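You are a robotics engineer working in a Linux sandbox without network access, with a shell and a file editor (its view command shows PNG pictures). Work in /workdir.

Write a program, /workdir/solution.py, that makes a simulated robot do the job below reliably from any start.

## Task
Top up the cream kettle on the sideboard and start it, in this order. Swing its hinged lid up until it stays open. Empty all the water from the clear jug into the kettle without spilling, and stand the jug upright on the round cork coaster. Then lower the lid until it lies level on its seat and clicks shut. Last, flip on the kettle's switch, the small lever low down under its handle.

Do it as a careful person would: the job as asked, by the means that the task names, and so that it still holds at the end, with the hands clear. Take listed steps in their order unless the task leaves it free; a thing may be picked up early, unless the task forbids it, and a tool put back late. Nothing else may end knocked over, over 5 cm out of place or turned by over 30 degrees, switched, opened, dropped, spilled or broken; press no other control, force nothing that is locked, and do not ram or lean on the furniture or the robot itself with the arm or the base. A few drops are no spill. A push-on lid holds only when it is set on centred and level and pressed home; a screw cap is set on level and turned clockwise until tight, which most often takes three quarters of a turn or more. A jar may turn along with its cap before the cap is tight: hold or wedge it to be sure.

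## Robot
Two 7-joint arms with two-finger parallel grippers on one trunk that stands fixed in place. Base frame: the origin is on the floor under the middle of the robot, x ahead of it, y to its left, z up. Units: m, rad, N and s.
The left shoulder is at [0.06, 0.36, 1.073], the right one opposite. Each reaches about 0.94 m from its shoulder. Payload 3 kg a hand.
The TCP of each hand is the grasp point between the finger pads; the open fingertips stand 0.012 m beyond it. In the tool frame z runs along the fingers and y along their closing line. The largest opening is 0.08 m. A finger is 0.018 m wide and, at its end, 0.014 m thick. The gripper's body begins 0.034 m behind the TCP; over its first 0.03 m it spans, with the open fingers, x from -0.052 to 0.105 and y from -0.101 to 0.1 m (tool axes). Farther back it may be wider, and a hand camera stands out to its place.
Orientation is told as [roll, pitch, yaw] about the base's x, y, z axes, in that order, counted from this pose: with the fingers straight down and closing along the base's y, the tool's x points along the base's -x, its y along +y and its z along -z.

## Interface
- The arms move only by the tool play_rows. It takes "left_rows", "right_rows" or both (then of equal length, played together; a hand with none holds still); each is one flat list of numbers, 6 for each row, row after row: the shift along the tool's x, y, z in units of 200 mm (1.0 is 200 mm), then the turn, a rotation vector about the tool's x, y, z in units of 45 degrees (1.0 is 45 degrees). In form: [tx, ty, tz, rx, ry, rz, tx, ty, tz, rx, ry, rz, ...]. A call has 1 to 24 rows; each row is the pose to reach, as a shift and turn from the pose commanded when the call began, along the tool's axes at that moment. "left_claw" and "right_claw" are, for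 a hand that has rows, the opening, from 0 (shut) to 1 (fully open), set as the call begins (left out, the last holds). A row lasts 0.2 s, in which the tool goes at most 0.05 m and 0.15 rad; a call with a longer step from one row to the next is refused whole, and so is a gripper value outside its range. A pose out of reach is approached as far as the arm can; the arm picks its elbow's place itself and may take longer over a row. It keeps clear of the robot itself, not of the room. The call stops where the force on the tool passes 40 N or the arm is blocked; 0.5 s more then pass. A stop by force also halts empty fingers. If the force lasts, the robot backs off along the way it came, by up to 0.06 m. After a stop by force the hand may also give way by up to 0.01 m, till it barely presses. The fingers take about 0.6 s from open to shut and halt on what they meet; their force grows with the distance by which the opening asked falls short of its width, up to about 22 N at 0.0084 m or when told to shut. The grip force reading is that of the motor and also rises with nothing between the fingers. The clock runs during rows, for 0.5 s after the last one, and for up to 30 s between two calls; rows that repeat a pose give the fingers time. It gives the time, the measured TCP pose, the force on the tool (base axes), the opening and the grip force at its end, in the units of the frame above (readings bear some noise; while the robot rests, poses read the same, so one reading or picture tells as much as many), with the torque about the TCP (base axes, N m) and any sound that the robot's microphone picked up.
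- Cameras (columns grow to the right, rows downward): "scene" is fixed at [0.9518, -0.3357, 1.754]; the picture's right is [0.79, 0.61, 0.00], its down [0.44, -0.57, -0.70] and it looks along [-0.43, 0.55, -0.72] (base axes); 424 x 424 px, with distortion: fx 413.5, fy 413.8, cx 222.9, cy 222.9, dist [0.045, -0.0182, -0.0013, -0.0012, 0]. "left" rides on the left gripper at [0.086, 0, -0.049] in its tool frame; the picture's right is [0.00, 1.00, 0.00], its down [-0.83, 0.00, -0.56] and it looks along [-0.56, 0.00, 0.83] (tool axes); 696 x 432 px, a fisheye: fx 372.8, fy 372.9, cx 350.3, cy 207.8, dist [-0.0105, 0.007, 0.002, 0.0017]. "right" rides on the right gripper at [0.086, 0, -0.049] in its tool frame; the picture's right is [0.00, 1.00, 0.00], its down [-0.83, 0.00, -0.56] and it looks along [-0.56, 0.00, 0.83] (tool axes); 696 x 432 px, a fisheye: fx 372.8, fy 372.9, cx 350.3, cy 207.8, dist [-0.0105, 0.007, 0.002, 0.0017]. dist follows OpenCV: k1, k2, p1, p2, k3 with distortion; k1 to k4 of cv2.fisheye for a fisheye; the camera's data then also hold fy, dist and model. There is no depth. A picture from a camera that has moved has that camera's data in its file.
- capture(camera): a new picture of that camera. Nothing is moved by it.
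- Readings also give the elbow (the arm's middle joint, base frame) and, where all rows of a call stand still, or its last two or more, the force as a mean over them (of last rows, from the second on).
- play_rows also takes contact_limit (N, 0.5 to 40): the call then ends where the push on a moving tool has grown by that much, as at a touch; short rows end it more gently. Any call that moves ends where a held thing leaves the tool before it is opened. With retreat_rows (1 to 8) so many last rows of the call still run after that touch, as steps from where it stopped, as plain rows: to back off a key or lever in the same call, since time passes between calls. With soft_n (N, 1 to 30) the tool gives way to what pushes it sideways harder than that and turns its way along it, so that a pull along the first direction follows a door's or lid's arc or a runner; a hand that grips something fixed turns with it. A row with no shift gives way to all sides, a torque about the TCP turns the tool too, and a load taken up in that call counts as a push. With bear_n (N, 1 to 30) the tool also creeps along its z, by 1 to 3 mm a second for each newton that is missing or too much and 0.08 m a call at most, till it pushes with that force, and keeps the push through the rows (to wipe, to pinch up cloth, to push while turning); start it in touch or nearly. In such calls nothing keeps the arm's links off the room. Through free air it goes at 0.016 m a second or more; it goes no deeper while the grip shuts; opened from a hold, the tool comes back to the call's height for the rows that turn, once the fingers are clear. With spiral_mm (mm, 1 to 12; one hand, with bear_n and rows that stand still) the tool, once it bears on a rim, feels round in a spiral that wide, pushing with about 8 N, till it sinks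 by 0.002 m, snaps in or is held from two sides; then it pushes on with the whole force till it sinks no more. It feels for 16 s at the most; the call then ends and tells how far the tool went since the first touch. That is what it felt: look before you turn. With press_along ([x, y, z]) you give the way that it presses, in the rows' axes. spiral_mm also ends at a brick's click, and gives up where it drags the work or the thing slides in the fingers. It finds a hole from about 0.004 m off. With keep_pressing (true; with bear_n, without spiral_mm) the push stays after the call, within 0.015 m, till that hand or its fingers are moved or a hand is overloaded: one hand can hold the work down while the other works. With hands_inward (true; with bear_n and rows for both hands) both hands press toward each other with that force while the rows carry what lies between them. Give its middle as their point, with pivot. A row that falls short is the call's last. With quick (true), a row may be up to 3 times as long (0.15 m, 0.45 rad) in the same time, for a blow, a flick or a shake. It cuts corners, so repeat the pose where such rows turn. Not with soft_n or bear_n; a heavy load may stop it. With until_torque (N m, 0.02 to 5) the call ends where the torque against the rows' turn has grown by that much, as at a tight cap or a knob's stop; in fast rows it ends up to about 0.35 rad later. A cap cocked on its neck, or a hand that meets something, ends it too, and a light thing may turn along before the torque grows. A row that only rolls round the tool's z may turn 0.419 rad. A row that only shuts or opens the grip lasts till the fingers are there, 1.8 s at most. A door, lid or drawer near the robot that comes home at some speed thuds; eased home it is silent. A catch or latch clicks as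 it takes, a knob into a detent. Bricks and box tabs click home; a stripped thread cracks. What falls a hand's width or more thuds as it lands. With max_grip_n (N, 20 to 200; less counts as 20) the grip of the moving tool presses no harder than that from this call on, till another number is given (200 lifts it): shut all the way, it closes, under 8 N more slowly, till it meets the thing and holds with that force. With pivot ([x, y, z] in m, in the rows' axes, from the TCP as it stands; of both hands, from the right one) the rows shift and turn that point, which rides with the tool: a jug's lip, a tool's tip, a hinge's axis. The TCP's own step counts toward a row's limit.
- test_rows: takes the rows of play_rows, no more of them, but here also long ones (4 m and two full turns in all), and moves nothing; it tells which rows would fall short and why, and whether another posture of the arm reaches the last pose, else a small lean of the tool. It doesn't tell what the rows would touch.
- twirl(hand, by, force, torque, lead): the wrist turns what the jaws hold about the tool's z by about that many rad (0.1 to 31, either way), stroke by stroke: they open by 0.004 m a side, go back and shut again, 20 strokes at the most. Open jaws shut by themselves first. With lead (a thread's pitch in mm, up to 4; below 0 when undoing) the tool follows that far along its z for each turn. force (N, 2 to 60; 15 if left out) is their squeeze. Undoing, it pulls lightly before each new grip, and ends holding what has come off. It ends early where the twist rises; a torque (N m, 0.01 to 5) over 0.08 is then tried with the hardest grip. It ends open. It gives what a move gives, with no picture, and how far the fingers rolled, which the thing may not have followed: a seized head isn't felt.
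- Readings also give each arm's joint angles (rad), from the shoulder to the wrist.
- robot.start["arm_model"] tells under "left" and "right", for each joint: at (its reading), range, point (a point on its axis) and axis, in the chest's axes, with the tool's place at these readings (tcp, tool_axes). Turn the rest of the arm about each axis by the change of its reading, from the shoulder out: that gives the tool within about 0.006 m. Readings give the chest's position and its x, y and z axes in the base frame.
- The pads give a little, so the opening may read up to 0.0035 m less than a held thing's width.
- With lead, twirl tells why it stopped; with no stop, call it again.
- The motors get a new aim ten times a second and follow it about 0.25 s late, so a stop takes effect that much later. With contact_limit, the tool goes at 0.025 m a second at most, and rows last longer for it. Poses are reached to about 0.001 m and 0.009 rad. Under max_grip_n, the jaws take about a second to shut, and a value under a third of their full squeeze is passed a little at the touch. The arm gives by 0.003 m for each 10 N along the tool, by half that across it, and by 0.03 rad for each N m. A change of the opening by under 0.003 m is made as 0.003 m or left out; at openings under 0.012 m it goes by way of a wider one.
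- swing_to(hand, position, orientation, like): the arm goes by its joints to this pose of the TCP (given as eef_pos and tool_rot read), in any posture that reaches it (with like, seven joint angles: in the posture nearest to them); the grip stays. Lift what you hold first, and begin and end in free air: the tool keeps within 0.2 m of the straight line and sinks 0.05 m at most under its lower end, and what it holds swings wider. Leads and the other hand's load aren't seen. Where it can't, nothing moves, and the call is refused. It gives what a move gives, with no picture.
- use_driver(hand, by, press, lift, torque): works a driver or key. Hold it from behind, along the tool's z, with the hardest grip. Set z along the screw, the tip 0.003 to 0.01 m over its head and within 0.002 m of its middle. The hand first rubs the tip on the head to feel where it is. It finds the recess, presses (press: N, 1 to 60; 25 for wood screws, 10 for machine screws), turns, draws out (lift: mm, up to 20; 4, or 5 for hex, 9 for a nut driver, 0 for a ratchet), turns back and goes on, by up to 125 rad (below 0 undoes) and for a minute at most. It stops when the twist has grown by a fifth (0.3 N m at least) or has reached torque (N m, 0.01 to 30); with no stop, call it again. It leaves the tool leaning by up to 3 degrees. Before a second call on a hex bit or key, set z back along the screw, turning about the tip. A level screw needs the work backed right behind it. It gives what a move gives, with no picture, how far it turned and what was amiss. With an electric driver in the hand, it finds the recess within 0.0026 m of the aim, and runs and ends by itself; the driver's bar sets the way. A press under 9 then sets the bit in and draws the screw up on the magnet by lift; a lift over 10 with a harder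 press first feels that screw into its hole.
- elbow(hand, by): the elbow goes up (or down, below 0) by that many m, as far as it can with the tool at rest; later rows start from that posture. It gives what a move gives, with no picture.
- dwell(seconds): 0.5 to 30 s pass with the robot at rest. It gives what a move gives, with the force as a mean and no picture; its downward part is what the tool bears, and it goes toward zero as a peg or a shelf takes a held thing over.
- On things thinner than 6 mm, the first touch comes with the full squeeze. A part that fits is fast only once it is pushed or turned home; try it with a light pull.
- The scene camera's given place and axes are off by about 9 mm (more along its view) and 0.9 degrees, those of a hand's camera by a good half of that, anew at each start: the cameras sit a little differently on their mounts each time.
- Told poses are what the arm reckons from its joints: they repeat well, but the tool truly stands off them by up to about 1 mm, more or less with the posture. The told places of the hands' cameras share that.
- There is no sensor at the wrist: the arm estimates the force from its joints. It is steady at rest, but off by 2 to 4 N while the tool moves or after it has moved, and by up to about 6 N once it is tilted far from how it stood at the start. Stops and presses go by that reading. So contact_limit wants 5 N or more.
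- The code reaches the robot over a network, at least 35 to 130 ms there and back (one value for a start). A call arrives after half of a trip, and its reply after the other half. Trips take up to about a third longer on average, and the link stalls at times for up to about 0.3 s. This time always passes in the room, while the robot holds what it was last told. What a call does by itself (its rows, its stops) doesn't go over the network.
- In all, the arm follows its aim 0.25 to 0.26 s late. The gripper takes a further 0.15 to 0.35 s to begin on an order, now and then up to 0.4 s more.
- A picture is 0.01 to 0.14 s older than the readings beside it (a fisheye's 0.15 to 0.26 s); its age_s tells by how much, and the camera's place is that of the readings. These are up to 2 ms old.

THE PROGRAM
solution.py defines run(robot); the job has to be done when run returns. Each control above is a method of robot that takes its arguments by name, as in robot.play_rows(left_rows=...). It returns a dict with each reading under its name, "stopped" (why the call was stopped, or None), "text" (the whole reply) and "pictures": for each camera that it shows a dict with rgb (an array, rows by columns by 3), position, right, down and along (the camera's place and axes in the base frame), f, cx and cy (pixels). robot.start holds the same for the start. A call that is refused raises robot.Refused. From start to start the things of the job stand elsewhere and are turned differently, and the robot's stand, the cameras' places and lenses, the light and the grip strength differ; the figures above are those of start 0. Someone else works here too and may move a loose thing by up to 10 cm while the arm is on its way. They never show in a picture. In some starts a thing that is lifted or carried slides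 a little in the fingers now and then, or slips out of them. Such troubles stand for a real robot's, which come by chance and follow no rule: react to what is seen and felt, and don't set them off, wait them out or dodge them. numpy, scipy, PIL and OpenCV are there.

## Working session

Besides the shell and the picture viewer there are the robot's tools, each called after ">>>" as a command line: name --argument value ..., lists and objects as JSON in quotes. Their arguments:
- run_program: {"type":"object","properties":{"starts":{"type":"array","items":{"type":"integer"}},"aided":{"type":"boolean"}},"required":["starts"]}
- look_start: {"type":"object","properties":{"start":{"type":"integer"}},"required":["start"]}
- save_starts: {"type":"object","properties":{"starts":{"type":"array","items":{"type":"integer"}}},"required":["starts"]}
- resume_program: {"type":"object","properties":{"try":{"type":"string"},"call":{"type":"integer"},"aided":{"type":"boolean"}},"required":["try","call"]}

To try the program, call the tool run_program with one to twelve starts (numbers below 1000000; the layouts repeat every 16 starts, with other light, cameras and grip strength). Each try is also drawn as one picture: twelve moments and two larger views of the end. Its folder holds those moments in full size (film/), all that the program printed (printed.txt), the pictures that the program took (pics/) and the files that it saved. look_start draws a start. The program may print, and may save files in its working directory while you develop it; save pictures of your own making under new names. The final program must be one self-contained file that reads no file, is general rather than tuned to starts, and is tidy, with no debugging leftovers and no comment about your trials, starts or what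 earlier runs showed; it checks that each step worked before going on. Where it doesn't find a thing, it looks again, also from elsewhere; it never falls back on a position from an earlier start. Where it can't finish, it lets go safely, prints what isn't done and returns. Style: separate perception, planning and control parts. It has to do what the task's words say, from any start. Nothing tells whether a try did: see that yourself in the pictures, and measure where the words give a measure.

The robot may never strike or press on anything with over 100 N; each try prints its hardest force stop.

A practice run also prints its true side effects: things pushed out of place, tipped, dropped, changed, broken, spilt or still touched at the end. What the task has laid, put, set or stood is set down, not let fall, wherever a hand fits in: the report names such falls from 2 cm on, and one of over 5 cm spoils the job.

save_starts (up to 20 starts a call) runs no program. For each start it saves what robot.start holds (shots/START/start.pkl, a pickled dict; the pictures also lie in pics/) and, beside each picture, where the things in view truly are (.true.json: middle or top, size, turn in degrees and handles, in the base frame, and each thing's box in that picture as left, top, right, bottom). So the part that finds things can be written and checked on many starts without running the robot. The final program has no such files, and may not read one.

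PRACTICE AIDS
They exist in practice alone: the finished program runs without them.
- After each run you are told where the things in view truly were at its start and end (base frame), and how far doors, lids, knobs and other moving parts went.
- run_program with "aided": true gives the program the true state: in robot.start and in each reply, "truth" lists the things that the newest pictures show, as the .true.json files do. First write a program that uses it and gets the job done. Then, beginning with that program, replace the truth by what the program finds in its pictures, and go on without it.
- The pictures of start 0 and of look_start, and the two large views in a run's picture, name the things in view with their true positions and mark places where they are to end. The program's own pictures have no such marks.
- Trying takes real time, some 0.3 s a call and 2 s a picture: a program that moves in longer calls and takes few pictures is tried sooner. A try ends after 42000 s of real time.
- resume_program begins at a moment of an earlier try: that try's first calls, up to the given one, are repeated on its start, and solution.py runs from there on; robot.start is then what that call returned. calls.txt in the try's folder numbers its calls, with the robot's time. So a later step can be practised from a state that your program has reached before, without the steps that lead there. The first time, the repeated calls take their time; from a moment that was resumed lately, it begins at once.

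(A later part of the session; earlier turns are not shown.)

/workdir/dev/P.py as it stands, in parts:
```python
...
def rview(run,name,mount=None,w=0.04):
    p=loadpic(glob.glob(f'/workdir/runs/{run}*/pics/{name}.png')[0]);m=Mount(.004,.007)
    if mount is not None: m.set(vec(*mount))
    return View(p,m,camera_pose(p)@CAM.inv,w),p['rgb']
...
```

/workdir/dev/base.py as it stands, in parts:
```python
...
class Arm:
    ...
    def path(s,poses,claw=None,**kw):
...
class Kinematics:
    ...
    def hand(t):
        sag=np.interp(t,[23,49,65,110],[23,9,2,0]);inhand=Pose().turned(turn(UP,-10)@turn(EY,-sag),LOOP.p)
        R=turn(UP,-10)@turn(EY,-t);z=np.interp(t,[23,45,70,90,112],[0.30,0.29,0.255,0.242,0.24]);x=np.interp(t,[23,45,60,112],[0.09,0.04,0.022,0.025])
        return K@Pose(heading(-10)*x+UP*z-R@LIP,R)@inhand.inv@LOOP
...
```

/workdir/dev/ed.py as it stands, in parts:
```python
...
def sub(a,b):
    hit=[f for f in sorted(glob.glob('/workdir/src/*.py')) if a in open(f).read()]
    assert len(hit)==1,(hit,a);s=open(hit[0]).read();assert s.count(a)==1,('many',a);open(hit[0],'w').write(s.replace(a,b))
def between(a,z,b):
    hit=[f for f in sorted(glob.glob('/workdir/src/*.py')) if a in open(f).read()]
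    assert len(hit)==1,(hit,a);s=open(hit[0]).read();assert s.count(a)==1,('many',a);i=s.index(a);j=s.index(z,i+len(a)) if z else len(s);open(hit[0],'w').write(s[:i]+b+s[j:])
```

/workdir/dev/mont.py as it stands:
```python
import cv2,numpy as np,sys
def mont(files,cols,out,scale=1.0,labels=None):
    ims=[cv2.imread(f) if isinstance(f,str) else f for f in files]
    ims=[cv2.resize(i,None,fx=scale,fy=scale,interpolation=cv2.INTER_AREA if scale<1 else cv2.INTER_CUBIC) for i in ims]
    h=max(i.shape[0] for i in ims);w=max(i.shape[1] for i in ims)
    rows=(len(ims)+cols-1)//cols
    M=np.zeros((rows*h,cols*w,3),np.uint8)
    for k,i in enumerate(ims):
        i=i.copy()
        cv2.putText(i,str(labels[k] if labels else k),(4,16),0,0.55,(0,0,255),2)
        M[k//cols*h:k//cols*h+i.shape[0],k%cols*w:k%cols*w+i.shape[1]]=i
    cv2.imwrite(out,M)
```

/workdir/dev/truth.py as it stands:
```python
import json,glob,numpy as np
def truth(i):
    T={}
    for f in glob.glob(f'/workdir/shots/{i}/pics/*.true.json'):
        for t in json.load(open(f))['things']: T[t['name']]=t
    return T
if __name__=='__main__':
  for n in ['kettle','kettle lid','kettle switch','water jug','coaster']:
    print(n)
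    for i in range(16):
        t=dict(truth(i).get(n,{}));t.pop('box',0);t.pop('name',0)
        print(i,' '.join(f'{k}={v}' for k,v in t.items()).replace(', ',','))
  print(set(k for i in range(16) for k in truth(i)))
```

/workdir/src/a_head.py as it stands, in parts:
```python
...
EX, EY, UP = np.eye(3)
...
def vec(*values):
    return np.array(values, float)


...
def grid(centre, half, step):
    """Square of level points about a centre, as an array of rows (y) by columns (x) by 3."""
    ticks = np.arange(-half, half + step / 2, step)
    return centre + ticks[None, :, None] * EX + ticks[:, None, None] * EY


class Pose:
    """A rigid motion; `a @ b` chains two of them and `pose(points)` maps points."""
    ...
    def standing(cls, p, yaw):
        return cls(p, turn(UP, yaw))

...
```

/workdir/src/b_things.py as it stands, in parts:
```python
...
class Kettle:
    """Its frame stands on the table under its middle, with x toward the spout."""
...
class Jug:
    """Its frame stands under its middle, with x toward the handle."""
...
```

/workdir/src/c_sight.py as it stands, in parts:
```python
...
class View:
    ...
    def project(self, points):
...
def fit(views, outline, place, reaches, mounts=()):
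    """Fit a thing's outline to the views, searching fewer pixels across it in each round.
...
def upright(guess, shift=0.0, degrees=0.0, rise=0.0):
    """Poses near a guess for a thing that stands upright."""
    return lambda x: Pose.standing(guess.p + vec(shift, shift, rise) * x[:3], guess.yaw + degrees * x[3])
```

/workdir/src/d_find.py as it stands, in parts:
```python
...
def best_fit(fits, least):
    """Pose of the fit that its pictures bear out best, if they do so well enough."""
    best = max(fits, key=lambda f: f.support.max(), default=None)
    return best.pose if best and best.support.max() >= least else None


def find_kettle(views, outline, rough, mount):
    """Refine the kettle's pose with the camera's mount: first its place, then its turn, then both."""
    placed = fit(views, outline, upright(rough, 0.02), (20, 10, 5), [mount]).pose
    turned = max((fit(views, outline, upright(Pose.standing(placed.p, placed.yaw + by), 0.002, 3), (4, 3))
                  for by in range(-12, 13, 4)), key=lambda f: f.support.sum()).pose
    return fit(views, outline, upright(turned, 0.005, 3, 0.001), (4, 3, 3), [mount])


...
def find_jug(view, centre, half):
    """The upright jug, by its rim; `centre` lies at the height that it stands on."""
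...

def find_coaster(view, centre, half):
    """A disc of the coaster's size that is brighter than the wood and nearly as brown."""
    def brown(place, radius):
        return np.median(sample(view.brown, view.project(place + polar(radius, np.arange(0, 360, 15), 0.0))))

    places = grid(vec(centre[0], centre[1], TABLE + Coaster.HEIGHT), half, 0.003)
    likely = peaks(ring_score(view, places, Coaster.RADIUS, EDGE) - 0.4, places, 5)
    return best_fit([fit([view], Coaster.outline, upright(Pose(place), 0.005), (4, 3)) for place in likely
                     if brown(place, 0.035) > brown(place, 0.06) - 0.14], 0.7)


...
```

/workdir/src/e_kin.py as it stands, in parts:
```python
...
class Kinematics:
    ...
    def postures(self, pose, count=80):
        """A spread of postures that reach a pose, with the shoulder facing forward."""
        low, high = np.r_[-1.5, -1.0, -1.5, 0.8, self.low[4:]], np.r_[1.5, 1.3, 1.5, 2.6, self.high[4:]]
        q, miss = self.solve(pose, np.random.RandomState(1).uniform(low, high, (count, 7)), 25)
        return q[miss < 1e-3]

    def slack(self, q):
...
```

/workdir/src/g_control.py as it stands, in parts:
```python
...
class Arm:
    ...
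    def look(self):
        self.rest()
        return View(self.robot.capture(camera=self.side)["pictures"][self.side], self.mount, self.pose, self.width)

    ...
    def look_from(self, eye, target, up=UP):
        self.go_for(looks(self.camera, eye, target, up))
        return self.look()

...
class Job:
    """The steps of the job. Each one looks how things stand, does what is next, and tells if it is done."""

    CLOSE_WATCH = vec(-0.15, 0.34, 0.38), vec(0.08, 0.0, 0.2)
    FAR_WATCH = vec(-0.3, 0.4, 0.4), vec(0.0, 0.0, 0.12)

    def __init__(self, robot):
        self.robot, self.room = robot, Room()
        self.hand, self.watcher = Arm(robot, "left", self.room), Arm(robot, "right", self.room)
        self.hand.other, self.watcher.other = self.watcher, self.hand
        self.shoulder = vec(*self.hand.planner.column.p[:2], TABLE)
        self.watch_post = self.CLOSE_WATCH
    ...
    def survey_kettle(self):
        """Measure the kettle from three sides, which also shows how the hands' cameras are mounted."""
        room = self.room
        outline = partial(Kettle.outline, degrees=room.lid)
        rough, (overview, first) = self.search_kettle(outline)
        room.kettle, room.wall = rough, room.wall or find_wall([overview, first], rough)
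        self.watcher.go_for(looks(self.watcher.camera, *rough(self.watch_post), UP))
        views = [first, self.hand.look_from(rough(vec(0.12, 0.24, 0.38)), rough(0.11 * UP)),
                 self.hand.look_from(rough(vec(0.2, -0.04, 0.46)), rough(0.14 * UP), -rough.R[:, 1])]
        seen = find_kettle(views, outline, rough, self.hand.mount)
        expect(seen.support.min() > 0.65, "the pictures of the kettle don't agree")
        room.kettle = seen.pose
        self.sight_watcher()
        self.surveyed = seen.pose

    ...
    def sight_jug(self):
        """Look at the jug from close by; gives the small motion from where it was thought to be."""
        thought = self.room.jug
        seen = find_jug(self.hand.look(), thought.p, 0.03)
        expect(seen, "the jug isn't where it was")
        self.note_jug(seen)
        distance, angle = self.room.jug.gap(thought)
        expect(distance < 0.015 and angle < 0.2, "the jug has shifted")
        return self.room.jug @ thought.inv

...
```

```bash
cd /workdir && cat dev/mk.sh dev/spy.py dev/ed.py dev/P.py dev/pics.py dev/last.sh dev/t13.py; ls -d tries/* runs/* 2>/dev/null | tail -5
```

```text
cd /workdir; cat src/*.py > solution.py; [ "$1" = final ] || cat dev/spy.py >> solution.py; [ -n "$2" ] && cat dev/$2.py >> solution.py; python3 -c "import ast;ast.parse(open('/workdir/solution.py').read())"; wc -l solution.py


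import time,traceback
_T={};_J=[None];_clock=[0]
_f=lambda v,n=0:','.join(f'{x:.{n}f}' for x in v)
def _tj():
    t=_T.get('water jug')
    return t and Pose.standing(np.array(t['centre'])*vec(1,1,0)-heading(t['yaw'])*0.025+UP*t['foot_top_z'][0],t['yaw'])
def _k(p): 
    K=_J[0].room.kettle;return 'None' if p is None else _f(K.inv(p.p)*1e3)+f'/{wrap(p.yaw-K.yaw):.0f}'
def _say(*a): print(f'{_clock[0]:.0f}',*a)
def _wrap(o,name,after):
    g=o[name] if isinstance(o,dict) else getattr(o,name)
    def w(*a,**k):
        r=g(*a,**k);after(r,*a,**k);return r
    o.__setitem__(name,w) if isinstance(o,dict) else setattr(o,name,w)
def _read(r,s,d):
    _T.update({t['name']:t for t in d.get('truth',[])});_clock[0]=d['clock']
    x=[f'{k[:30]}:{str(v)[:110]}' for k,v in d.items() if v and (k in('stopped','heard') or 'out of reach' in k)]
    if x: _say('   !',*x,'load',s.load,'w',s.width,'z',round(s.pose.p[2]-TABLE,4))
_wrap(Arm,'read',_read)
_sup=[0]
_wrap(globals(),'best_fit',lambda r,f,l:_sup.__setitem__(0,_f(sorted([x.support.max() for x in f])[::-1][:3],2)))
_wrap(globals(),'fit',lambda r,v,o,p,re,m=():m and _say('calib',_f(r.pose.p,4),round(r.pose.yaw,1),_f(r.support,2),_f(m[0].values,1)) or (re==(8,4,3) and (r.support[0]<0.7 or span(r.pose.p-_J[0].room.kettle.p)>0.001) and _say('watch',_k(r.pose),_f(r.support,2))))
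_wrap(globals(),'find_jug',lambda r,*a:_say('jug',_k(r),_sup[0],*(['true',_k(_tj())] if _tj() else [])))
_wrap(globals(),'find_coaster',lambda r,*a:_say('coaster',_k(r),_sup[0]))
_wrap(globals(),'find_lid',lambda r,v,k,p:_say('lid',r and round(r,1),round(max(knob_patch(v,k,a)@p for a in np.arange(-2,12,.2)),2),_T.get('kettle lid',{}).get('now','')))
_wrap(globals(),'find_angle',lambda r,v,k,o,A:o==Kettle.switch_outline and _say('switch',r,_f([outline_score(v,k,partial(o,degrees=a)) for a in (0,3,7,11,14,17)],2),_T.get('kettle switch',{}).get('now','')))
_wrap(globals(),'find_held_jug',lambda r,*a:_say('held',r and f'tilt {r.tilt:.0f} yaw {wrap(r.yaw-_J[0].room.kettle.yaw):.0f} lip '+_f(_J[0].room.kettle.inv(r(Jug.LIP))*1e3)+' grip '+_f(r.inv(_J[0].hand.pose.p)*1e3),_sup[0][:4],'w',_J[0].hand.width,'L',_J[0].hand.load))
_wrap(Arm,'grip',lambda r,s,o:o==0 and _say('grip',s.width,'L',s.load))
_wrap(Arm,'go_for',lambda r,s,st,t=None:t and _say('>>',st.__name__,_f(s.joints,1)))
def run(robot):
    t=time.process_time();_J[0]=Job(robot)
    sw=robot.swing_to
    class R:
        def __getattr__(s,n): return getattr(robot,n)
        def swing_to(s,**k):
            try: return sw(**k)
            except robot.Refused as e: _say('REFUSED',str(e)[:200]);raise
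    _J[0].hand.robot=_J[0].watcher.robot=R()
    _J[0].run();_say('cpu',round(time.process_time()-t))
_sd=Job.set_down
def _set_down(s,h,r):
    o=[];g=s.hand.glide
    def gl(*a,**k): x=g(*a,**k);o.append(f'{(s.hand.aim.p[2]-h)*1e3:.0f}:{s.hand.load:.1f}');return x
    s.hand.glide=gl;l=s.hand.load;_sd(s,h,r);del s.hand.glide;_say('down',l,*o)
Job.set_down=_set_down
import glob
def sub(a,b):
    hit=[f for f in sorted(glob.glob('/workdir/src/*.py')) if a in open(f).read()]
    assert len(hit)==1,(hit,a);s=open(hit[0]).read();assert s.count(a)==1,('many',a);open(hit[0],'w').write(s.replace(a,b))
def between(a,z,b):
    hit=[f for f in sorted(glob.glob('/workdir/src/*.py')) if a in open(f).read()]
    assert len(hit)==1,(hit,a);s=open(hit[0]).read();assert s.count(a)==1,('many',a);i=s.index(a);j=s.index(z,i+len(a)) if z else len(s);open(hit[0],'w').write(s[:i]+b+s[j:])
import pickle,glob,sys,time,re,os
sys.path.insert(0,'/workdir/dev')
from mont import mont
for _f in sorted(glob.glob('/workdir/src/[a-g]_*.py')): exec(compile(open(_f).read(),_f,'exec'))
np.set_printoptions(suppress=True,precision=3,linewidth=200)
def things(d): return {t['name']:t for t in d.get('truth',[])}
KS=[(0.8593,0.1422),(0.8239,0.1775),(0.8593,0.2129)]
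def trueK(T): c=np.array(T['kettle']['centre'])+heading(135)*0.031;return Pose.standing((*min(KS,key=lambda k:np.hypot(k[0]-c[0],k[1]-c[1])),0.82),135)
def trueJ(T): t=T['water jug'];return Pose.standing(np.array(t['centre'])*vec(1,1,0)-heading(t['yaw'])*0.025+UP*t['foot_top_z'][0],t['yaw'])
def toolpose(d,h): return Pose(d[h+'_eef_pos'],Rotation.from_euler('xyz',d[h+'_tool_rot']).as_matrix()@TOOL_DOWN)
def survey():
    for f in sorted(glob.glob('/workdir/runs/024*/data.pkl'),key=lambda f:int(re.findall(r'start(\d+)',f)[0])):
        D=pickle.load(open(f,'rb'));T={**things(D['start']),**D['truth']};S=D['start']
        M={h:toolpose(S,h).inv@camera_pose(S['pictures'][h]) for h in('left','right')}
        m=Mount(0.004,0.007)
        V=[View(p,m,camera_pose(p)@M['left'].inv,0.08) for p in D['left']]
        yield re.findall(r'start(\d+)',f)[0],D,T,V,View(D['right'],Mount(0.004,0.007),camera_pose(D['right'])@M['right'].inv,0.08)
def draw(view,rgb,items,sc=2,reach=3,crop=None):
    im=np.ascontiguousarray(rgb[...,::-1]).copy();im[view.free<0.5]//=2
    im=cv2.resize(im,None,fx=sc,fy=sc,interpolation=cv2.INTER_CUBIC);U=[]
    for pose,outline in items:
        m=view.match(pose,outline,reach);r=view.misses(pose,m)
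        for p,s,e in zip(view.project(pose(m.points)),m.strength,r):
            cv2.circle(im,tuple(np.round((p+.5)*sc-.5).astype(int)),1,(0,255,0) if s>1 and abs(e)<1.5 else (0,0,255),-1);U.append(p)
    if crop and U:
        c=((np.min(U,0)+np.max(U,0))/2*sc);im=cv2.getRectSubPix(im,(crop,crop),tuple(np.round(c)))
    return im
import json
def loadpic(f):
    p=json.load(open(f.replace('.png','.json')));p['rgb']=cv2.imread(f)[...,::-1].copy();return p
from truth import truth
def shots():
    for f in sorted(glob.glob('/workdir/shots/*/start.pkl'),key=lambda f:int(f.split('/')[-2])):
        n=int(f.split('/')[-2]);yield n,pickle.load(open(f,'rb')),truth(n)
CAM=Pose((0.086,0,-0.049),np.column_stack([[0,1,0],unit([-0.826,0,-0.563]),unit([-0.563,0,0.826])]))
def rview(run,name,mount=None,w=0.04):
    p=loadpic(glob.glob(f'/workdir/runs/{run}*/pics/{name}.png')[0]);m=Mount(.004,.007)
    if mount is not None: m.set(vec(*mount))
    return View(p,m,camera_pose(p)@CAM.inv,w),p['rgb']
K0,K2,K8=[Pose.standing((*k,.82),135) for k in KS]
import sys,glob,os;sys.path.insert(0,'/workdir/dev')
from mont import *
run=sorted(glob.glob('/workdir/runs/'+(sys.argv[1] if len(sys.argv)>1 else '')+'*'))[-1]
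fs=[f for f in sorted(glob.glob(run+'/pics/*.png')) if '/000_' not in f]
if len(sys.argv)>2: fs=eval('fs['+sys.argv[2]+']')
sc=float(sys.argv[3]) if len(sys.argv)>3 else 0.7
mont(fs,int(sys.argv[4]) if len(sys.argv)>4 else 3,'/workdir/dev/a.png',sc,[os.path.basename(f)[:-4] for f in fs])
#!/bin/bash
cut -c1-${1:-300} $(ls -d /workdir/runs/* | tail -1)/printed.txt | sed 's/array//g; s/  */ /g'
from P import *
for n,S,T in shots():
    if n>15: break
    t0=time.time();K=trueK(T);room=Room();room.kettle=K;room.jug=trueJ(T);room.wall=K@Pose((0,-.248,0));room.coaster=Pose(np.array(T['coaster']['centre'])+UP*.003)
    ch=Pose(S['chest position']);L,R=[Planner(Kinematics(S['arm_model'][h],ch),room) for h in('left','right')]
    ql,qr=np.array(S['left_joint angles']),np.array(S['right_joint angles']);cam=toolpose(S,'left').inv@camera_pose(S['pictures']['left']);o=[]
    def step(tag,P,strokes,q,other,touch=None):
        strokes=list(strokes);s,q1=P.choose(strokes,q,other,touch)
        if s is None: o.append(tag+' NONE');return q
        m=P.posture(s.poses(),q,other,touch)[1];r=P.routes(q,q1,other)
        o.append(f"{tag} {[x is s for x in strokes].index(True)}/{m:.1f}/{len(r[0]) if r else 'NOROUTE'}")
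        for p in chain(s.poses(),.04,.15): q1=P.kin.solve(p,q1[None],6)[0][0]
        return q1
    B=lambda P,q:P.kin.balls(q[None])[0]
    ql=step('l1',L,looks(cam,K(vec(.19,.11,.46)),K(.14*UP),UP),ql,B(R,qr))
    qr=step('park',R,looks(cam,K(vec(-.15,.34,.38)),K(vec(.08,0,.2)),UP),qr,B(L,ql));O=B(R,qr)
    ql=step('l2',L,looks(cam,K(vec(.1,.25,.38)),K(.11*UP),UP),ql,O)
    ql=step('l3',L,looks(cam,K(vec(.2,-.04,.46)),K(.14*UP),-K.R[:,1]),ql,O)
    ql=step('pry',L,unlatch_strokes(K),ql,O,'kettle');ql=step('up',L,raise_strokes(K,2.8),ql,O,'kettle');room.lid=82
    st=next(pouring_stands(room));ql=step('stage',L,carry_strokes(room,[st],st.p),ql,O,'jug');room.jug=st
    ql=step('pour',L,pour_strokes(K,st),ql,O,'jug');g=Pose.standing(room.coaster.p,225)
    ql=step('coast',L,carry_strokes(room,[g,Pose.standing(g.p,275)],st.p),ql,O,'jug');room.jug=g
    ql=step('low',L,lower_strokes(K),ql,O,'kettle');room.lid=3
    ql=step('latch',L,latch_strokes(K),ql,O,'kettle')
    qr=step('park2',R,looks(cam,K(vec(-.3,.4,.4)),K(vec(0,0,.12)),UP),qr,B(L,ql));O=B(R,qr)
    ql=step('sw',L,switch_strokes(K),ql,O,'kettle')
    print(n,' '.join(o),round(time.time()-t0))
runs/024_start7
runs/024_start8
runs/024_start9
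runs/026_start0
runs/027_start0
```

```bash
cd /workdir/dev && cat > /tmp/e.py <<'EOF'
import sys;sys.path.insert(0,'/workdir/dev')
from ed import *
sub('''def find_coaster(view''','''def confirm_jug(view, thought):
    """The upright jug near the pose that it is thought to have."""
    guesses = [Pose.standing(place, thought.yaw) for place in grid(thought.p, 0.005, 0.005).reshape(-1, 3)[::2]]
    return best_fit([fit([view], Jug.outline, upright(guess, 0.005, 10, 0.003), (14, 8, 4, 3)) for guess in guesses], 0.78)


def find_coaster(view''')
sub('''        seen = find_jug(self.hand.look(), thought.p, 0.03)
''','''        seen = confirm_jug(self.hand.look(), thought)
''')
between('''        views = [first, self.hand.look_from(''','''        seen = find_kettle(''','''        views = [first] + [self.hand.look_from(rough(eye), rough(0.13 * UP), rough.R @ up) for eye, up in self.SURVEY]
''')
sub('''    CLOSE_WATCH =''','''    SURVEY = [((0.11, 0.24, 0.37), UP), ((0.18, 0.14, 0.42), EY), ((0.2, -0.04, 0.46), -EY)]
    CLOSE_WATCH =''')
sub('''        return q[miss < 1e-3]
''','''        return q[(miss < 1e-3) & (np.abs(q[:, 0]) < 1.7)]
''')
EOF
python3 /tmp/e.py; sed -i "s/^_wrap(globals(),'find_coaster'/_wrap(globals(),'confirm_jug',lambda r,*a:_say('cjug',_k(r),_sup[0],*(['true',_k(_tj())] if _tj() else [])))\n&/" spy.py; sh mk.sh; cat ../runs/027_start0/printed.txt | head -30; timeout 550 python3 t13.py
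```

```text
1449 solution.py
24 calib 0.8571,0.1414,0.8200 134.3 0.99,0.90,0.99 0.6,-0.8,-0.9,-0.5,-0.8,-0.1
24 calib 0.8565,0.1420,0.8212 134.6 0.99,0.91,0.99 0.5,-0.9,-1.2,-0.5,-0.8,-0.3
25 calib 0.8565,0.1420,0.8212 134.6 0.96 -0.5,-0.9,-1.2,0.1,0.8,0.3
28 jug 267,-132,-0/102 1.00,0.45,0.41 true 267,-135,-1/102
28 coaster 412,-47,5/-135 1.00,0.40,0.38
31 lid 0.2 1.0 -0.0
37 >> carry_strokes -0.3,0.1,0.4,1.7,-0.3,1.3,1.7
39 jug None 0.61,0.23,0.19 true 267,-135,-1/102
Hitch: the jug isn't where it was
47 jug 267,-132,0/102 1.00,0.55,0.50 true 267,-135,-1/102
47 coaster 412,-48,5/-135 1.00,0.54,0.42
50 lid -0.0 1.0 -0.0
56 >> carry_strokes -0.2,0.1,0.2,1.7,-0.3,1.3,1.6
58 jug None 0.59,0.23 true 267,-135,-1/102
Hitch: the jug isn't where it was
66 jug 267,-132,0/102 1.00,0.67,0.51 true 267,-135,-1/102
66 coaster 412,-48,5/-135 1.00,0.48,0.44
68 lid -0.0 1.0 -0.0
74 >> carry_strokes -0.0,0.1,0.1,1.7,-0.3,1.3,1.6
76 jug None 0.60,0.23 true 267,-135,-1/102
Hitch: the jug isn't where it was
84 jug 267,-132,0/102 1.00,0.57,0.50 true 267,-135,-1/102
84 coaster 412,-48,5/-135 1.00,0.48,0.46
86 lid -0.0 1.0 -0.0
92 >> carry_strokes -0.0,0.1,0.1,1.7,-0.3,1.3,1.6
95 jug None 0.61,0.25,0.22 true 267,-135,-1/102
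Hitch: the jug isn't where it was
102 jug 267,-132,0/102 1.00,0.53,0.42 true 267,-135,-1/102
102 coaster 412,-48,5/-135 1.00,0.58,0.44
105 lid -0.0 1.0 -0.0
0 l1 0/1.0/2 park 0/1.0/1 l2 0/1.0/1 l3 0/1.0/2 pry 0/1.0/1 up 2/1.0/2 stage 9/1.0/1 pour 0/1.0/1 coast 0/1.0/1 low 0/1.0/1 latch 0/1.0/2 park2 0/1.0/2 sw 0/0.8/1 3
1 l1 0/1.0/2 park 0/1.0/1 l2 0/1.0/1 l3 0/1.0/2 pry 0/0.1/1 up 2/1.0/2 stage 0/1.0/1 pour 0/1.0/1 coast 0/1.0/1 low 0/1.0/1 latch 0/1.0/2 park2 0/1.0/2 sw 0/0.8/1 3
2 l1 0/1.0/2 park 0/1.0/1 l2 0/1.0/2 l3 0/1.0/2 pry 0/1.0/1 up 0/1.0/1 stage 25/0.9/2 pour 0/1.0/1 coast 0/1.0/1 low 0/1.0/1 latch 0/1.0/2 park2 0/1.0/2 sw 0/0.8/1 4
3 l1 0/1.0/2 park 0/1.0/1 l2 0/1.0/2 l3 0/1.0/2 pry 0/1.0/1 up 0/1.0/1 stage 0/1.0/1 pour 0/1.0/1 coast 0/1.0/1 low 0/1.0/1 latch 0/1.0/2 park2 0/1.0/2 sw 0/0.8/1 3
4 l1 0/1.0/2 park 0/1.0/1 l2 0/1.0/2 l3 0/1.0/2 pry NONE up 0/1.0/1 stage 0/1.0/2 pour 0/1.0/1 coast 0/1.0/1 low 0/1.0/1 latch 0/1.0/2 park2 0/1.0/2 sw 0/0.8/1 3
5 l1 0/1.0/1 park 0/1.0/1 l2 0/1.0/1 l3 0/1.0/2 pry 0/1.0/1 up 2/1.0/2 stage 0/1.0/1 pour 0/1.0/1 coast 0/1.0/1 low 0/1.0/1 latch 0/1.0/2 park2 0/1.0/2 sw 0/0.8/1 3
6 l1 0/1.0/1 park 0/1.0/1 l2 0/1.0/2 l3 0/1.0/2 pry 0/1.0/1 up 0/1.0/1 stage 4/0.8/1 pour 0/1.0/1 coast 0/1.0/1 low 0/1.0/1 latch 0/1.0/2 park2 0/1.0/2 sw 0/0.8/1 3
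7 l1 0/1.0/2 park 0/1.0/1 l2 0/1.0/2 l3 0/1.0/2 pry 0/0.5/1 up 0/1.0/1 stage 0/1.0/2 pour 0/1.0/1 coast 0/1.0/1 low 0/1.0/1 latch 0/1.0/2 park2 0/1.0/2 sw 0/0.8/1 3
8 l1 0/1.0/1 park 0/1.0/1 l2 0/1.0/2 l3 0/1.0/2 pry 0/1.0/1 up 0/1.0/1 stage 0/1.0/1 pour 0/1.0/1 coast 0/1.0/1 low 0/1.0/1 latch 0/1.0/2 park2 0/1.0/2 sw 0/0.8/1 3
9 l1 0/1.0/2 park 0/1.0/1 l2 0/1.0/2 l3 0/1.0/2 pry 0/1.0/1 up 0/1.0/1 stage 0/1.0/1 pour 0/1.0/1 coast 25/0.5/1 low 0/1.0/1 latch 0/1.0/1 park2 0/1.0/2 sw 0/0.8/1 6
10 l1 0/1.0/2 park 0/1.0/1 l2 0/1.0/1 l3 0/1.0/2 pry 0/1.0/1 up 2/1.0/2 stage 17/0.8/2 pour 0/1.0/1 coast 0/1.0/1 low 0/1.0/1 latch 0/1.0/2 park2 0/1.0/2 sw 0/0.8/1 4
11 l1 0/1.0/1 park 0/1.0/1 l2 0/1.0/2 l3 0/1.0/2 pry 0/0.8/1 up 0/1.0/1 stage 0/1.0/1 pour 0/0.9/1 coast 0/1.0/1 low 0/1.0/1 latch 0/1.0/2 park2 0/1.0/2 sw 0/0.8/1 3
12 l1 0/1.0/1 park 0/1.0/1 l2 0/1.0/2 l3 0/1.0/2 pry 0/1.0/1 up 0/1.0/1 stage 6/0.9/2 pour 0/1.0/2 coast 0/1.0/1 low 0/1.0/1 latch 0/1.0/2 park2 0/1.0/2 sw 0/0.8/1 3
13 l1 0/1.0/2 park 0/1.0/1 l2 0/1.0/1 l3 0/1.0/2 pry 0/0.9/1 up 2/0.9/2 stage 0/1.0/1 pour 0/1.0/1 coast 0/1.0/1 low 0/1.0/1 latch 0/1.0/2 park2 0/1.0/2 sw 0/0.8/1 3
14 l1 0/1.0/1 park 0/1.0/1 l2 0/1.0/1 l3 0/1.0/2 pry 0/1.0/1 up 2/1.0/2 stage 0/1.0/1 pour 0/1.0/1 coast 24/0.8/1 low 0/1.0/1 latch 0/1.0/2 park2 0/1.0/2 sw 0/0.8/1 4
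15 l1 0/1.0/2 park 0/1.0/1 l2 0/1.0/2 l3 0/1.0/2 pry NONE up 0/1.0/1 stage 0/1.0/1 pour 0/1.0/1 coast 0/1.0/1 low 0/1.0/1 latch 0/1.0/2 park2 0/1.0/2 sw 0/0.8/1 2
```

>>> run_program --starts '[0]' --aided true

```text
start 0: the program ran to its end; ended at 535 s after 331 calls; force stops 0; side effects: none; picture: runs/028_start0/film.png
truly, at the start (base frame, m): kettle lid middle [0.862, 0.14, 1.035], turned to -0.0 degrees (shut 0.0, open 82.0); water jug middle [0.751, 0.406, 0.925], turned -123.0 degrees; kettle middle [0.881, 0.12, 0.934], turned -45.0 degrees; coaster middle [0.603, 0.469, 0.823], turned 126.0 degrees; kettle switch middle [0.83, 0.035, 0.858], turned to 0.0 degrees (shut 0.0, open 14.0)
truly, at the end (base frame, m): kettle lid middle [0.859, 0.136, 1.035], turned to -0.0 degrees (shut 0.0, open 82.0); water jug middle [0.587, 0.456, 0.931], turned -144.0 degrees; kettle middle [0.876, 0.114, 0.934], turned -50.0 degrees; kettle switch middle [0.817, 0.034, 0.858], turned to 0.0 degrees (shut 0.0, open 14.0)
truly, parts that move: kettle lid turns from 0 (shut) to 82 (open) degrees: -0 at the start, -0 to 75.1 on the way, -0 at the end; kettle switch turns from 0 (shut) to 14 (open) degrees: 0 at the start, 0 to 14 on the way, 0 at the end; top sideboard drawer slides from 0 (shut) to 318 (open) mm: 0 at the start, 0 to 0 on the way, 0 at the end; right sideboard door turns from 0 (shut) to 108 (open) degrees: 0 at the start, 0 to 0 on the way, 0 at the end
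412,-49,5/-135 1.00,0.35,0.33
237 >> carry_strokes -0.4,0.1,0.5,1.7,-0.1,1.3,-0.7
239 cjug 264,-65,0/12 0.85,0.83,0.83 true 262,-65,-1/0
Hitch: the jug has shifted
244 jug 262,-63,2/0 0.85,0.78,0.53 true 262,-65,-1/0
244 coaster 412,-49,5/-135 1.00,0.48,0.40
247 jug 262,-64,1/0 0.80,0.74,0.43 true 262,-65,-1/0
247 coaster 412,-49,5/-135 1.00,0.50,0.35
251 >> carry_strokes -0.4,0.1,0.5,1.7,-0.1,1.3,-0.6
253 cjug 265,-65,1/11 0.88,0.87,0.86 true 262,-65,-1/0
258 grip 0.0042 L 1.8
269 coaster 412,-49,5/-135 0.73
274 down 9.7 10:6.9 7:2.4
285 jug 410,-53,5/81 0.83,0.61,0.37 true 409,-55,5/81
285 coaster None 0.58,0.44,0.42
289 jug 16,5,20/180 0.78,0.75,0.53 true 409,-55,5/81
289 coaster None 0.48,0.44,0.42
293 jug 410,-53,5/81 0.85,0.49,0.36 true 409,-55,5/81
293 coaster None 0.62,0.46,0.40
297 jug None 0.67,0.48,0.42 true 409,-55,5/81
297 coaster None 0.65,0.48,0.44
302 jug None 0.63,0.57,0.29 true 409,-55,5/81
302 coaster 413,-48,5/-135 0.81,0.50,0.42
305 lid 74.5 0.69 75.1
310 >> lower_strokes 0.2,0.5,0.0,1.2,0.5,0.9,0.8
326 lid 3.2 0.99 2.8
333 >> latch_strokes 0.1,0.3,0.2,1.6,0.0,0.7,-3.3
342    ! heard:click load -6.8 w 0.0 z 0.2575
346 lid -0.0 1.0 -0.0
350 calib 0.8573,0.1422,0.8210 134.9 0.91 0.5,-0.5,-0.6,0.4,-0.2,-0.4
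352 switch None 0.10,-0.01,-0.01,0.02,0.04,0.03 0.0
355 >> switch_strokes 0.5,0.3,0.2,1.5,-1.0,1.1,-1.6
365    ! heard:click load 0.5 w 0.0 z 0.0496
372 switch None -0.16,-0.18,-0.02,0.10,0.13,0.11 14.0
373 >> switch_strokes 0.5,0.3,0.1,1.5,-1.0,1.1,-1.6
396 watch -0,2,0/-1 0.91
396 switch None -0.17,-0.18,-0.07,0.12,0.16,0.15 14.0
397 >> switch_strokes 0.5,0.3,0.2,1.6,-1.0,1.1,-1.6
419 switch None -0.13,-0.16,0.02,0.16,0.17,0.15 14.0
420 >> switch_strokes 0.5,0.3,0.2,1.6,-1.0,1.1,-1.6
424 watch -0,1,0/-1 0.76
443 watch -0,2,0/-2 0.90
443 switch None -0.16,-0.18,-0.03,0.15,0.18,0.17 14.0
444 >> switch_strokes 0.5,0.3,0.2,1.6,-1.0,1.0,-1.6
467 watch -0,1,0/-1 0.86
467 switch None -0.14,-0.16,-0.08,0.15,0.21,0.20 14.0
468 >> switch_strokes 0.5,0.3,0.2,1.6,-1.0,1.0,-1.6
472 watch -0,1,0/-1 0.66
491 watch -0,1,0/-1 0.85
491 switch None -0.13,-0.12,-0.00,0.16,0.21,0.20 14.0
492 >> switch_strokes 0.5,0.3,0.2,1.6,-1.0,1.0,-1.6
496 watch -0,1,0/-1 0.66
515 watch -0,1,0/-2 0.84
515 switch None -0.14,-0.16,-0.06,0.10,0.15,0.15 14.0
516 >> switch_strokes 0.5,0.3,0.2,1.6,-1.0,1.0,-1.6
520 watch -0,1,0/-1 0.64
527    ! heard:click, click load 1.5 w 0.0 z 0.0497
530    ! heard:click load 1.2 w 0.0 z 0.1181
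Not done: switch the kettle on.
535 cpu 30
```

```bash
cd /workdir; head -75 runs/028_start0/printed.txt
```

```text
29 calib 0.8579,0.1419,0.8200 134.3 0.99,0.86,0.94,0.99 0.6,-1.2,-0.8,-0.7,-0.9,-0.3
29 calib 0.8573,0.1422,0.8210 134.9 0.99,0.88,0.94,1.00 0.6,-1.2,-1.1,-0.7,-0.9,-0.9
31 calib 0.8573,0.1422,0.8210 134.9 0.96 -0.0,-0.9,-1.2,-0.0,0.3,0.3
34 jug 268,-134,-1/102 1.00,0.57,0.54 true 267,-136,-1/102
34 coaster 412,-49,5/-135 1.00,0.42,0.38
36 lid -0.0 1.0 -0.0
42 >> carry_strokes -0.3,0.1,0.4,1.7,-0.3,1.3,1.7
45 cjug 268,-132,1/102 0.97,0.96,0.96 true 267,-136,-1/102
50 grip 0.0048 L -0.2
62 down 13.0 10:8.9 7:3.2
69 cjug 264,-77,0/7 0.95,0.93,0.55 true 261,-79,-1/7
Hitch: the jug has shifted
74 jug 262,-77,-0/7 0.99,0.53,0.43 true 261,-79,-1/7
74 coaster 412,-49,5/-135 1.00,0.38,0.38
76 lid -0.0 1.0 -0.0
82 >> unlatch_strokes -0.2,0.3,0.4,1.6,1.0,0.5,1.8
88 grip 0.0231 L 3.8
97 watch 1,1,0/0 0.96
97 lid 2.6 0.98 2.8
103 >> raise_strokes -0.3,0.3,0.7,1.7,-1.9,0.5,-1.3
105 watch 0,1,0/0 0.96
108 grip 0.0231 L 2.7
120 lid 74.5 0.68 75.1
121 lid 74.5 0.69 75.1
125 >> pour_strokes -0.3,-0.5,0.4,2.5,-1.9,0.7,-0.7
128 cjug 263,-77,2/8 1.00,1.00,1.00 true 261,-79,-1/7
134 grip 0.0164 L 0.2
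143 held tilt 47 yaw -6 lip 45,-24,284 grip 101,7,126 0.91 w 0.0166 L 13.1
149 held tilt 52 yaw -5 lip 16,-8,289 grip 101,9,127 0.88 w 0.0147 L 11.3
154 held tilt 64 yaw -5 lip 26,-4,264 grip 101,8,128 0.97 w 0.0147 L 12.3
159 held tilt 71 yaw -5 lip 24,-1,254 grip 102,7,128 0.98 w 0.0147 L 13.3
165 held tilt 78 yaw -4 lip 25,-1,250 grip 102,4,126 0.98 w 0.0147 L 12.8
172 held tilt 85 yaw -4 lip 25,-4,246 grip 103,5,127 0.92 w 0.0147 L 12.5
179 held tilt 92 yaw -4 lip 24,-2,243 grip 103,3,127 0.76 w 0.0147 L 9.0
186 held tilt 98 yaw -3 lip 18,-0,243 grip 102,-2,126 0.76 w 0.0151 L 10.3
192 held tilt 107 yaw -3 lip 15,-4,243 grip 101,-2,126 0.75 w 0.016 L 9.0
197 held tilt 111 yaw -4 lip 15,2,241 grip 101,-6,126 0.67 w 0.0166 L 9.1
222 down 8.7 10:1.1 7:1.3 4:0.2 1:-0.4 -2:-6.6 -5:-13.4
233 jug 262,-63,2/-1 0.79,0.72,0.57 true 262,-65,-1/0
233 coaster 412,-49,5/-135 1.00,0.35,0.33
237 >> carry_strokes -0.4,0.1,0.5,1.7,-0.1,1.3,-0.7
239 cjug 264,-65,0/12 0.85,0.83,0.83 true 262,-65,-1/0
Hitch: the jug has shifted
244 jug 262,-63,2/0 0.85,0.78,0.53 true 262,-65,-1/0
244 coaster 412,-49,5/-135 1.00,0.48,0.40
247 jug 262,-64,1/0 0.80,0.74,0.43 true 262,-65,-1/0
247 coaster 412,-49,5/-135 1.00,0.50,0.35
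251 >> carry_strokes -0.4,0.1,0.5,1.7,-0.1,1.3,-0.6
253 cjug 265,-65,1/11 0.88,0.87,0.86 true 262,-65,-1/0
258 grip 0.0042 L 1.8
269 coaster 412,-49,5/-135 0.73
274 down 9.7 10:6.9 7:2.4
285 jug 410,-53,5/81 0.83,0.61,0.37 true 409,-55,5/81
285 coaster None 0.58,0.44,0.42
289 jug 16,5,20/180 0.78,0.75,0.53 true 409,-55,5/81
289 coaster None 0.48,0.44,0.42
293 jug 410,-53,5/81 0.85,0.49,0.36 true 409,-55,5/81
293 coaster None 0.62,0.46,0.40
297 jug None 0.67,0.48,0.42 true 409,-55,5/81
297 coaster None 0.65,0.48,0.44
302 jug None 0.63,0.57,0.29 true 409,-55,5/81
302 coaster 413,-48,5/-135 0.81,0.50,0.42
305 lid 74.5 0.69 75.1
310 >> lower_strokes 0.2,0.5,0.0,1.2,0.5,0.9,0.8
326 lid 3.2 0.99 2.8
333 >> latch_strokes 0.1,0.3,0.2,1.6,0.0,0.7,-3.3
342    ! heard:click load -6.8 w 0.0 z 0.2575
346 lid -0.0 1.0 -0.0
350 calib 0.8573,0.1422,0.8210 134.9 0.91 0.5,-0.5,-0.6,0.4,-0.2,-0.4
352 switch None 0.10,-0.01,-0.01,0.02,0.04,0.03 0.0
355 >> switch_strokes 0.5,0.3,0.2,1.5,-1.0,1.1,-1.6
365    ! heard:click load 0.5 w 0.0 z 0.0496
372 switch None -0.16,-0.18,-0.02,0.10,0.13,0.11 14.0
373 >> switch_strokes 0.5,0.3,0.1,1.5,-1.0,1.1,-1.6
396 watch -0,2,0/-1 0.91
```

View /workdir/runs/028_start0/film.png

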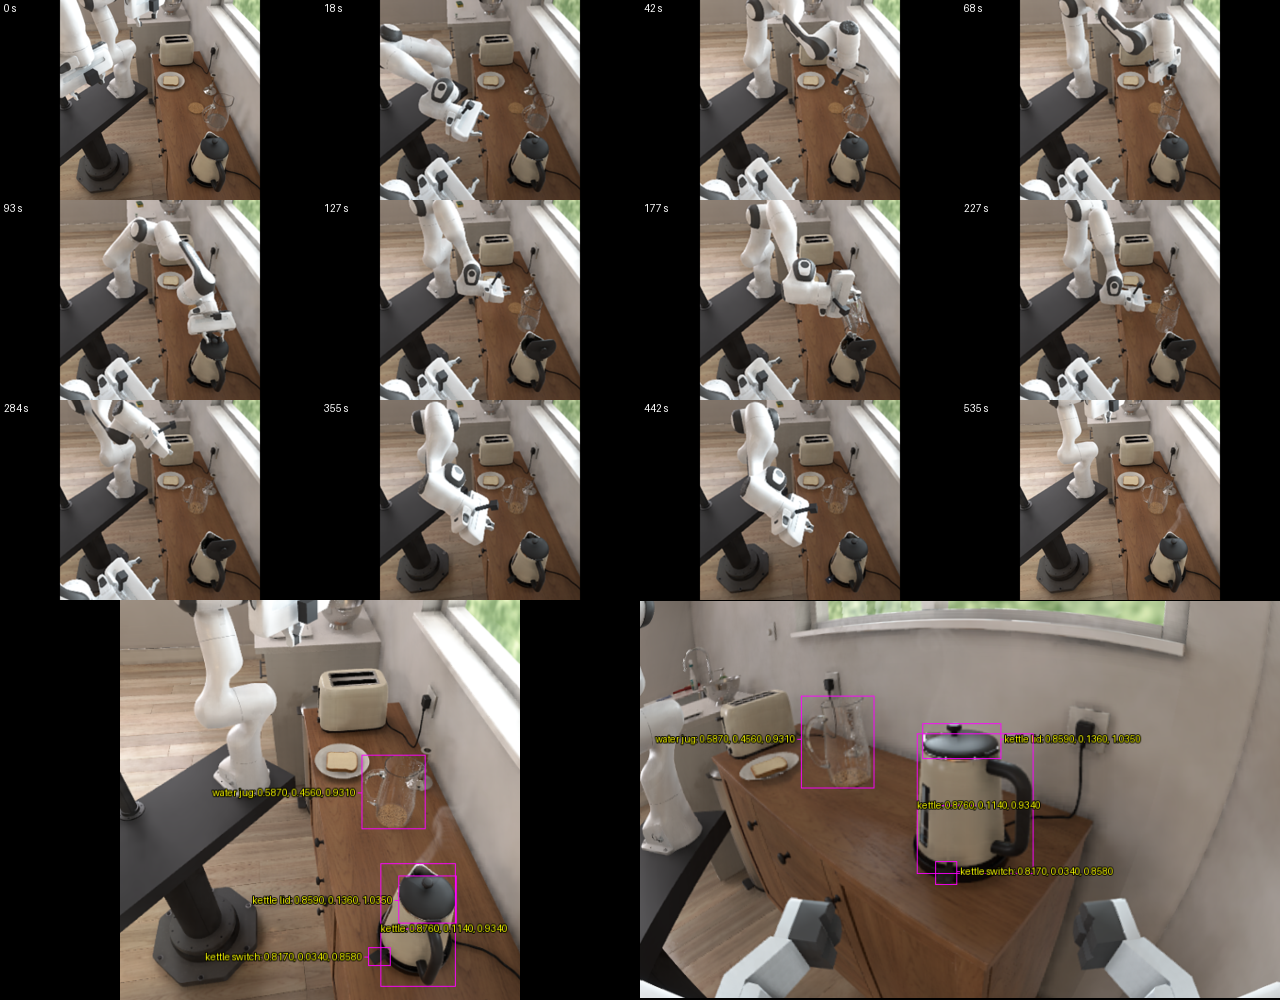

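```bash
cd /workdir; ls runs/028_start0/pics | grep png | tr '\n' ' '; grep -n capture runs/028_start0/calls.txt | tail -24 | cut -c1-90
```

```text
000_left.png 000_right.png 000_scene.png 001_scene.png 006_left.png 013_left.png 017_left.png 021_left.png 023_right.png 026_left.png 029_right.png 034_left.png 053_left.png 057_left.png 059_right.png 064_right.png 074_right.png 079_right.png 089_right.png 091_right.png 096_left.png 106_right.png 109_right.png 113_right.png 116_right.png 120_right.png 123_right.png 127_right.png 130_right.png 134_right.png 137_right.png 157_left.png 161_left.png 166_left.png 169_left.png 173_left.png 183_left.png 194_left.png 197_left.png 200_left.png 203_left.png 207_left.png 209_right.png 213_right.png 221_right.png 227_right.png 235_right.png 239_right.png 241_right.png 246_right.png 254_right.png 259_right.png 273_right.png 277_right.png 291_right.png 295_right.png 309_right.png 313_right.png 327_right.png 331_right.png 345_right.png 349_right.png 362_right.png 367_right.png 171:171 297.3 s capture
174:174 302.6 s capture
176:176 304.9 s capture
180:180 312.2 s capture
187:187 326.5 s capture
192:192 336.3 s capture
200:200 346.4 s capture
204:204 350.4 s capture
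206:206 351.5 s capture
210:210 358.3 s capture
218:218 371.8 s capture
222:222 376.3 s capture
235:235 395.6 s capture
239:239 400.1 s capture
252:252 419.5 s capture
256:256 423.9 s capture
269:269 443.3 s capture
273:273 448.0 s capture
286:286 467.3 s capture
290:290 471.9 s capture
303:303 491.2 s capture
307:307 495.7 s capture
320:320 515.1 s capture
324:324 519.5 s capture
```

```bash
cd /workdir/dev; cat > t16.py <<'EOF'
from P import *
K=Pose.standing((0.8573,0.1422,0.8210),134.9);o=[]
for n,a in (('241_right',0),('254_right',14),('273_right',14)):
    v,rgb=rview('028',n,(0.5,-0.5,-0.6,0.4,-0.2,-0.4),0.08)
    c=v.project(K(Kettle.SWITCH(vec(.03,0,0))))
    o.append(cv2.resize(cv2.getRectSubPix((255*(rgb[...,::-1]/255)**0.6).astype(np.uint8),(80,80),tuple(np.round(c))),None,fx=5,fy=5,interpolation=cv2.INTER_CUBIC))
r=[]
for n,J in (('157_left',(262,-63,0)),('173_left',(265,-65,11)),('194_left',(410,-53,81))):
    v,rgb=rview('028',n,(0.6,-1.2,-1.1,-0.7,-0.9,-0.9))
    J=K@Pose.standing(vec(J[0],J[1],0)/1e3,J[2]);c=v.project(J(vec(0,0,.16)))
    r.append(cv2.resize(cv2.getRectSubPix(np.ascontiguousarray(rgb[...,::-1]),(200,200) if n!='173_left' else (400,400),tuple(np.round(c))),(400,400),interpolation=cv2.INTER_CUBIC))
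cv2.imwrite('a.png',np.vstack([np.hstack(o),np.hstack(r)]))
EOF
python3 t16.py
```

```text
(no output)
```

View /workdir/dev/a.png

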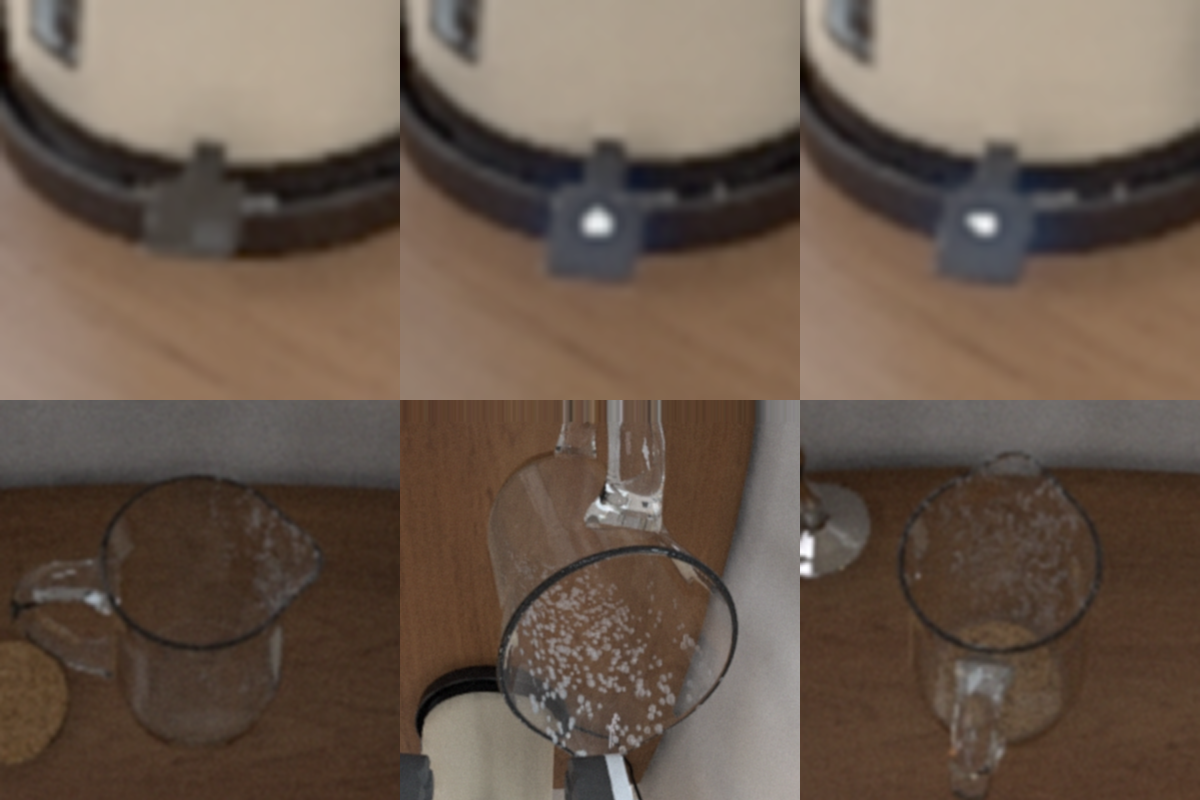

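```bash
cd /workdir/dev; cat t9.py; python3 pics.py 028 '[20:31]' 0.6 3 2>/dev/null || python3 pics.py 028 '17:29' 0.6 3
```

```text
from P import *
import P
MT=pickle.load(open('mounts.pkl','rb'))
bf=P.best_fit
def spy(f,l): P.sup=[round(float(x.support.max()),2) for x in f];return bf(f,l)
P.best_fit=spy
for n,D,T,V,R in survey():
    K=trueK(T);J=trueJ(T);V[0].mount.set(MT[n][:6]);o=[];t=time.time()
    for v in V[5:]:
        j=find_jug(v,K(vec(.33,0,0)),0.25);o.append(f"{((j.p-J.p)*1e3).round()} {wrap(j.yaw-J.yaw):.0f} {P.sup}" if j else f'None{P.sup}')
    for v in V[5:]:
        c=find_coaster(v,K(vec(.35,0,0)),0.28);o.append(f"{span(c.p-T['coaster']['centre'])*1e3:.0f} {P.sup}" if c else f'None{P.sup}')
    print(n,K.inv(J.p)[:2].round(2),K.inv(T['coaster']['centre'])[:2].round(2),' | '.join(o),round(time.time()-t,1))
```

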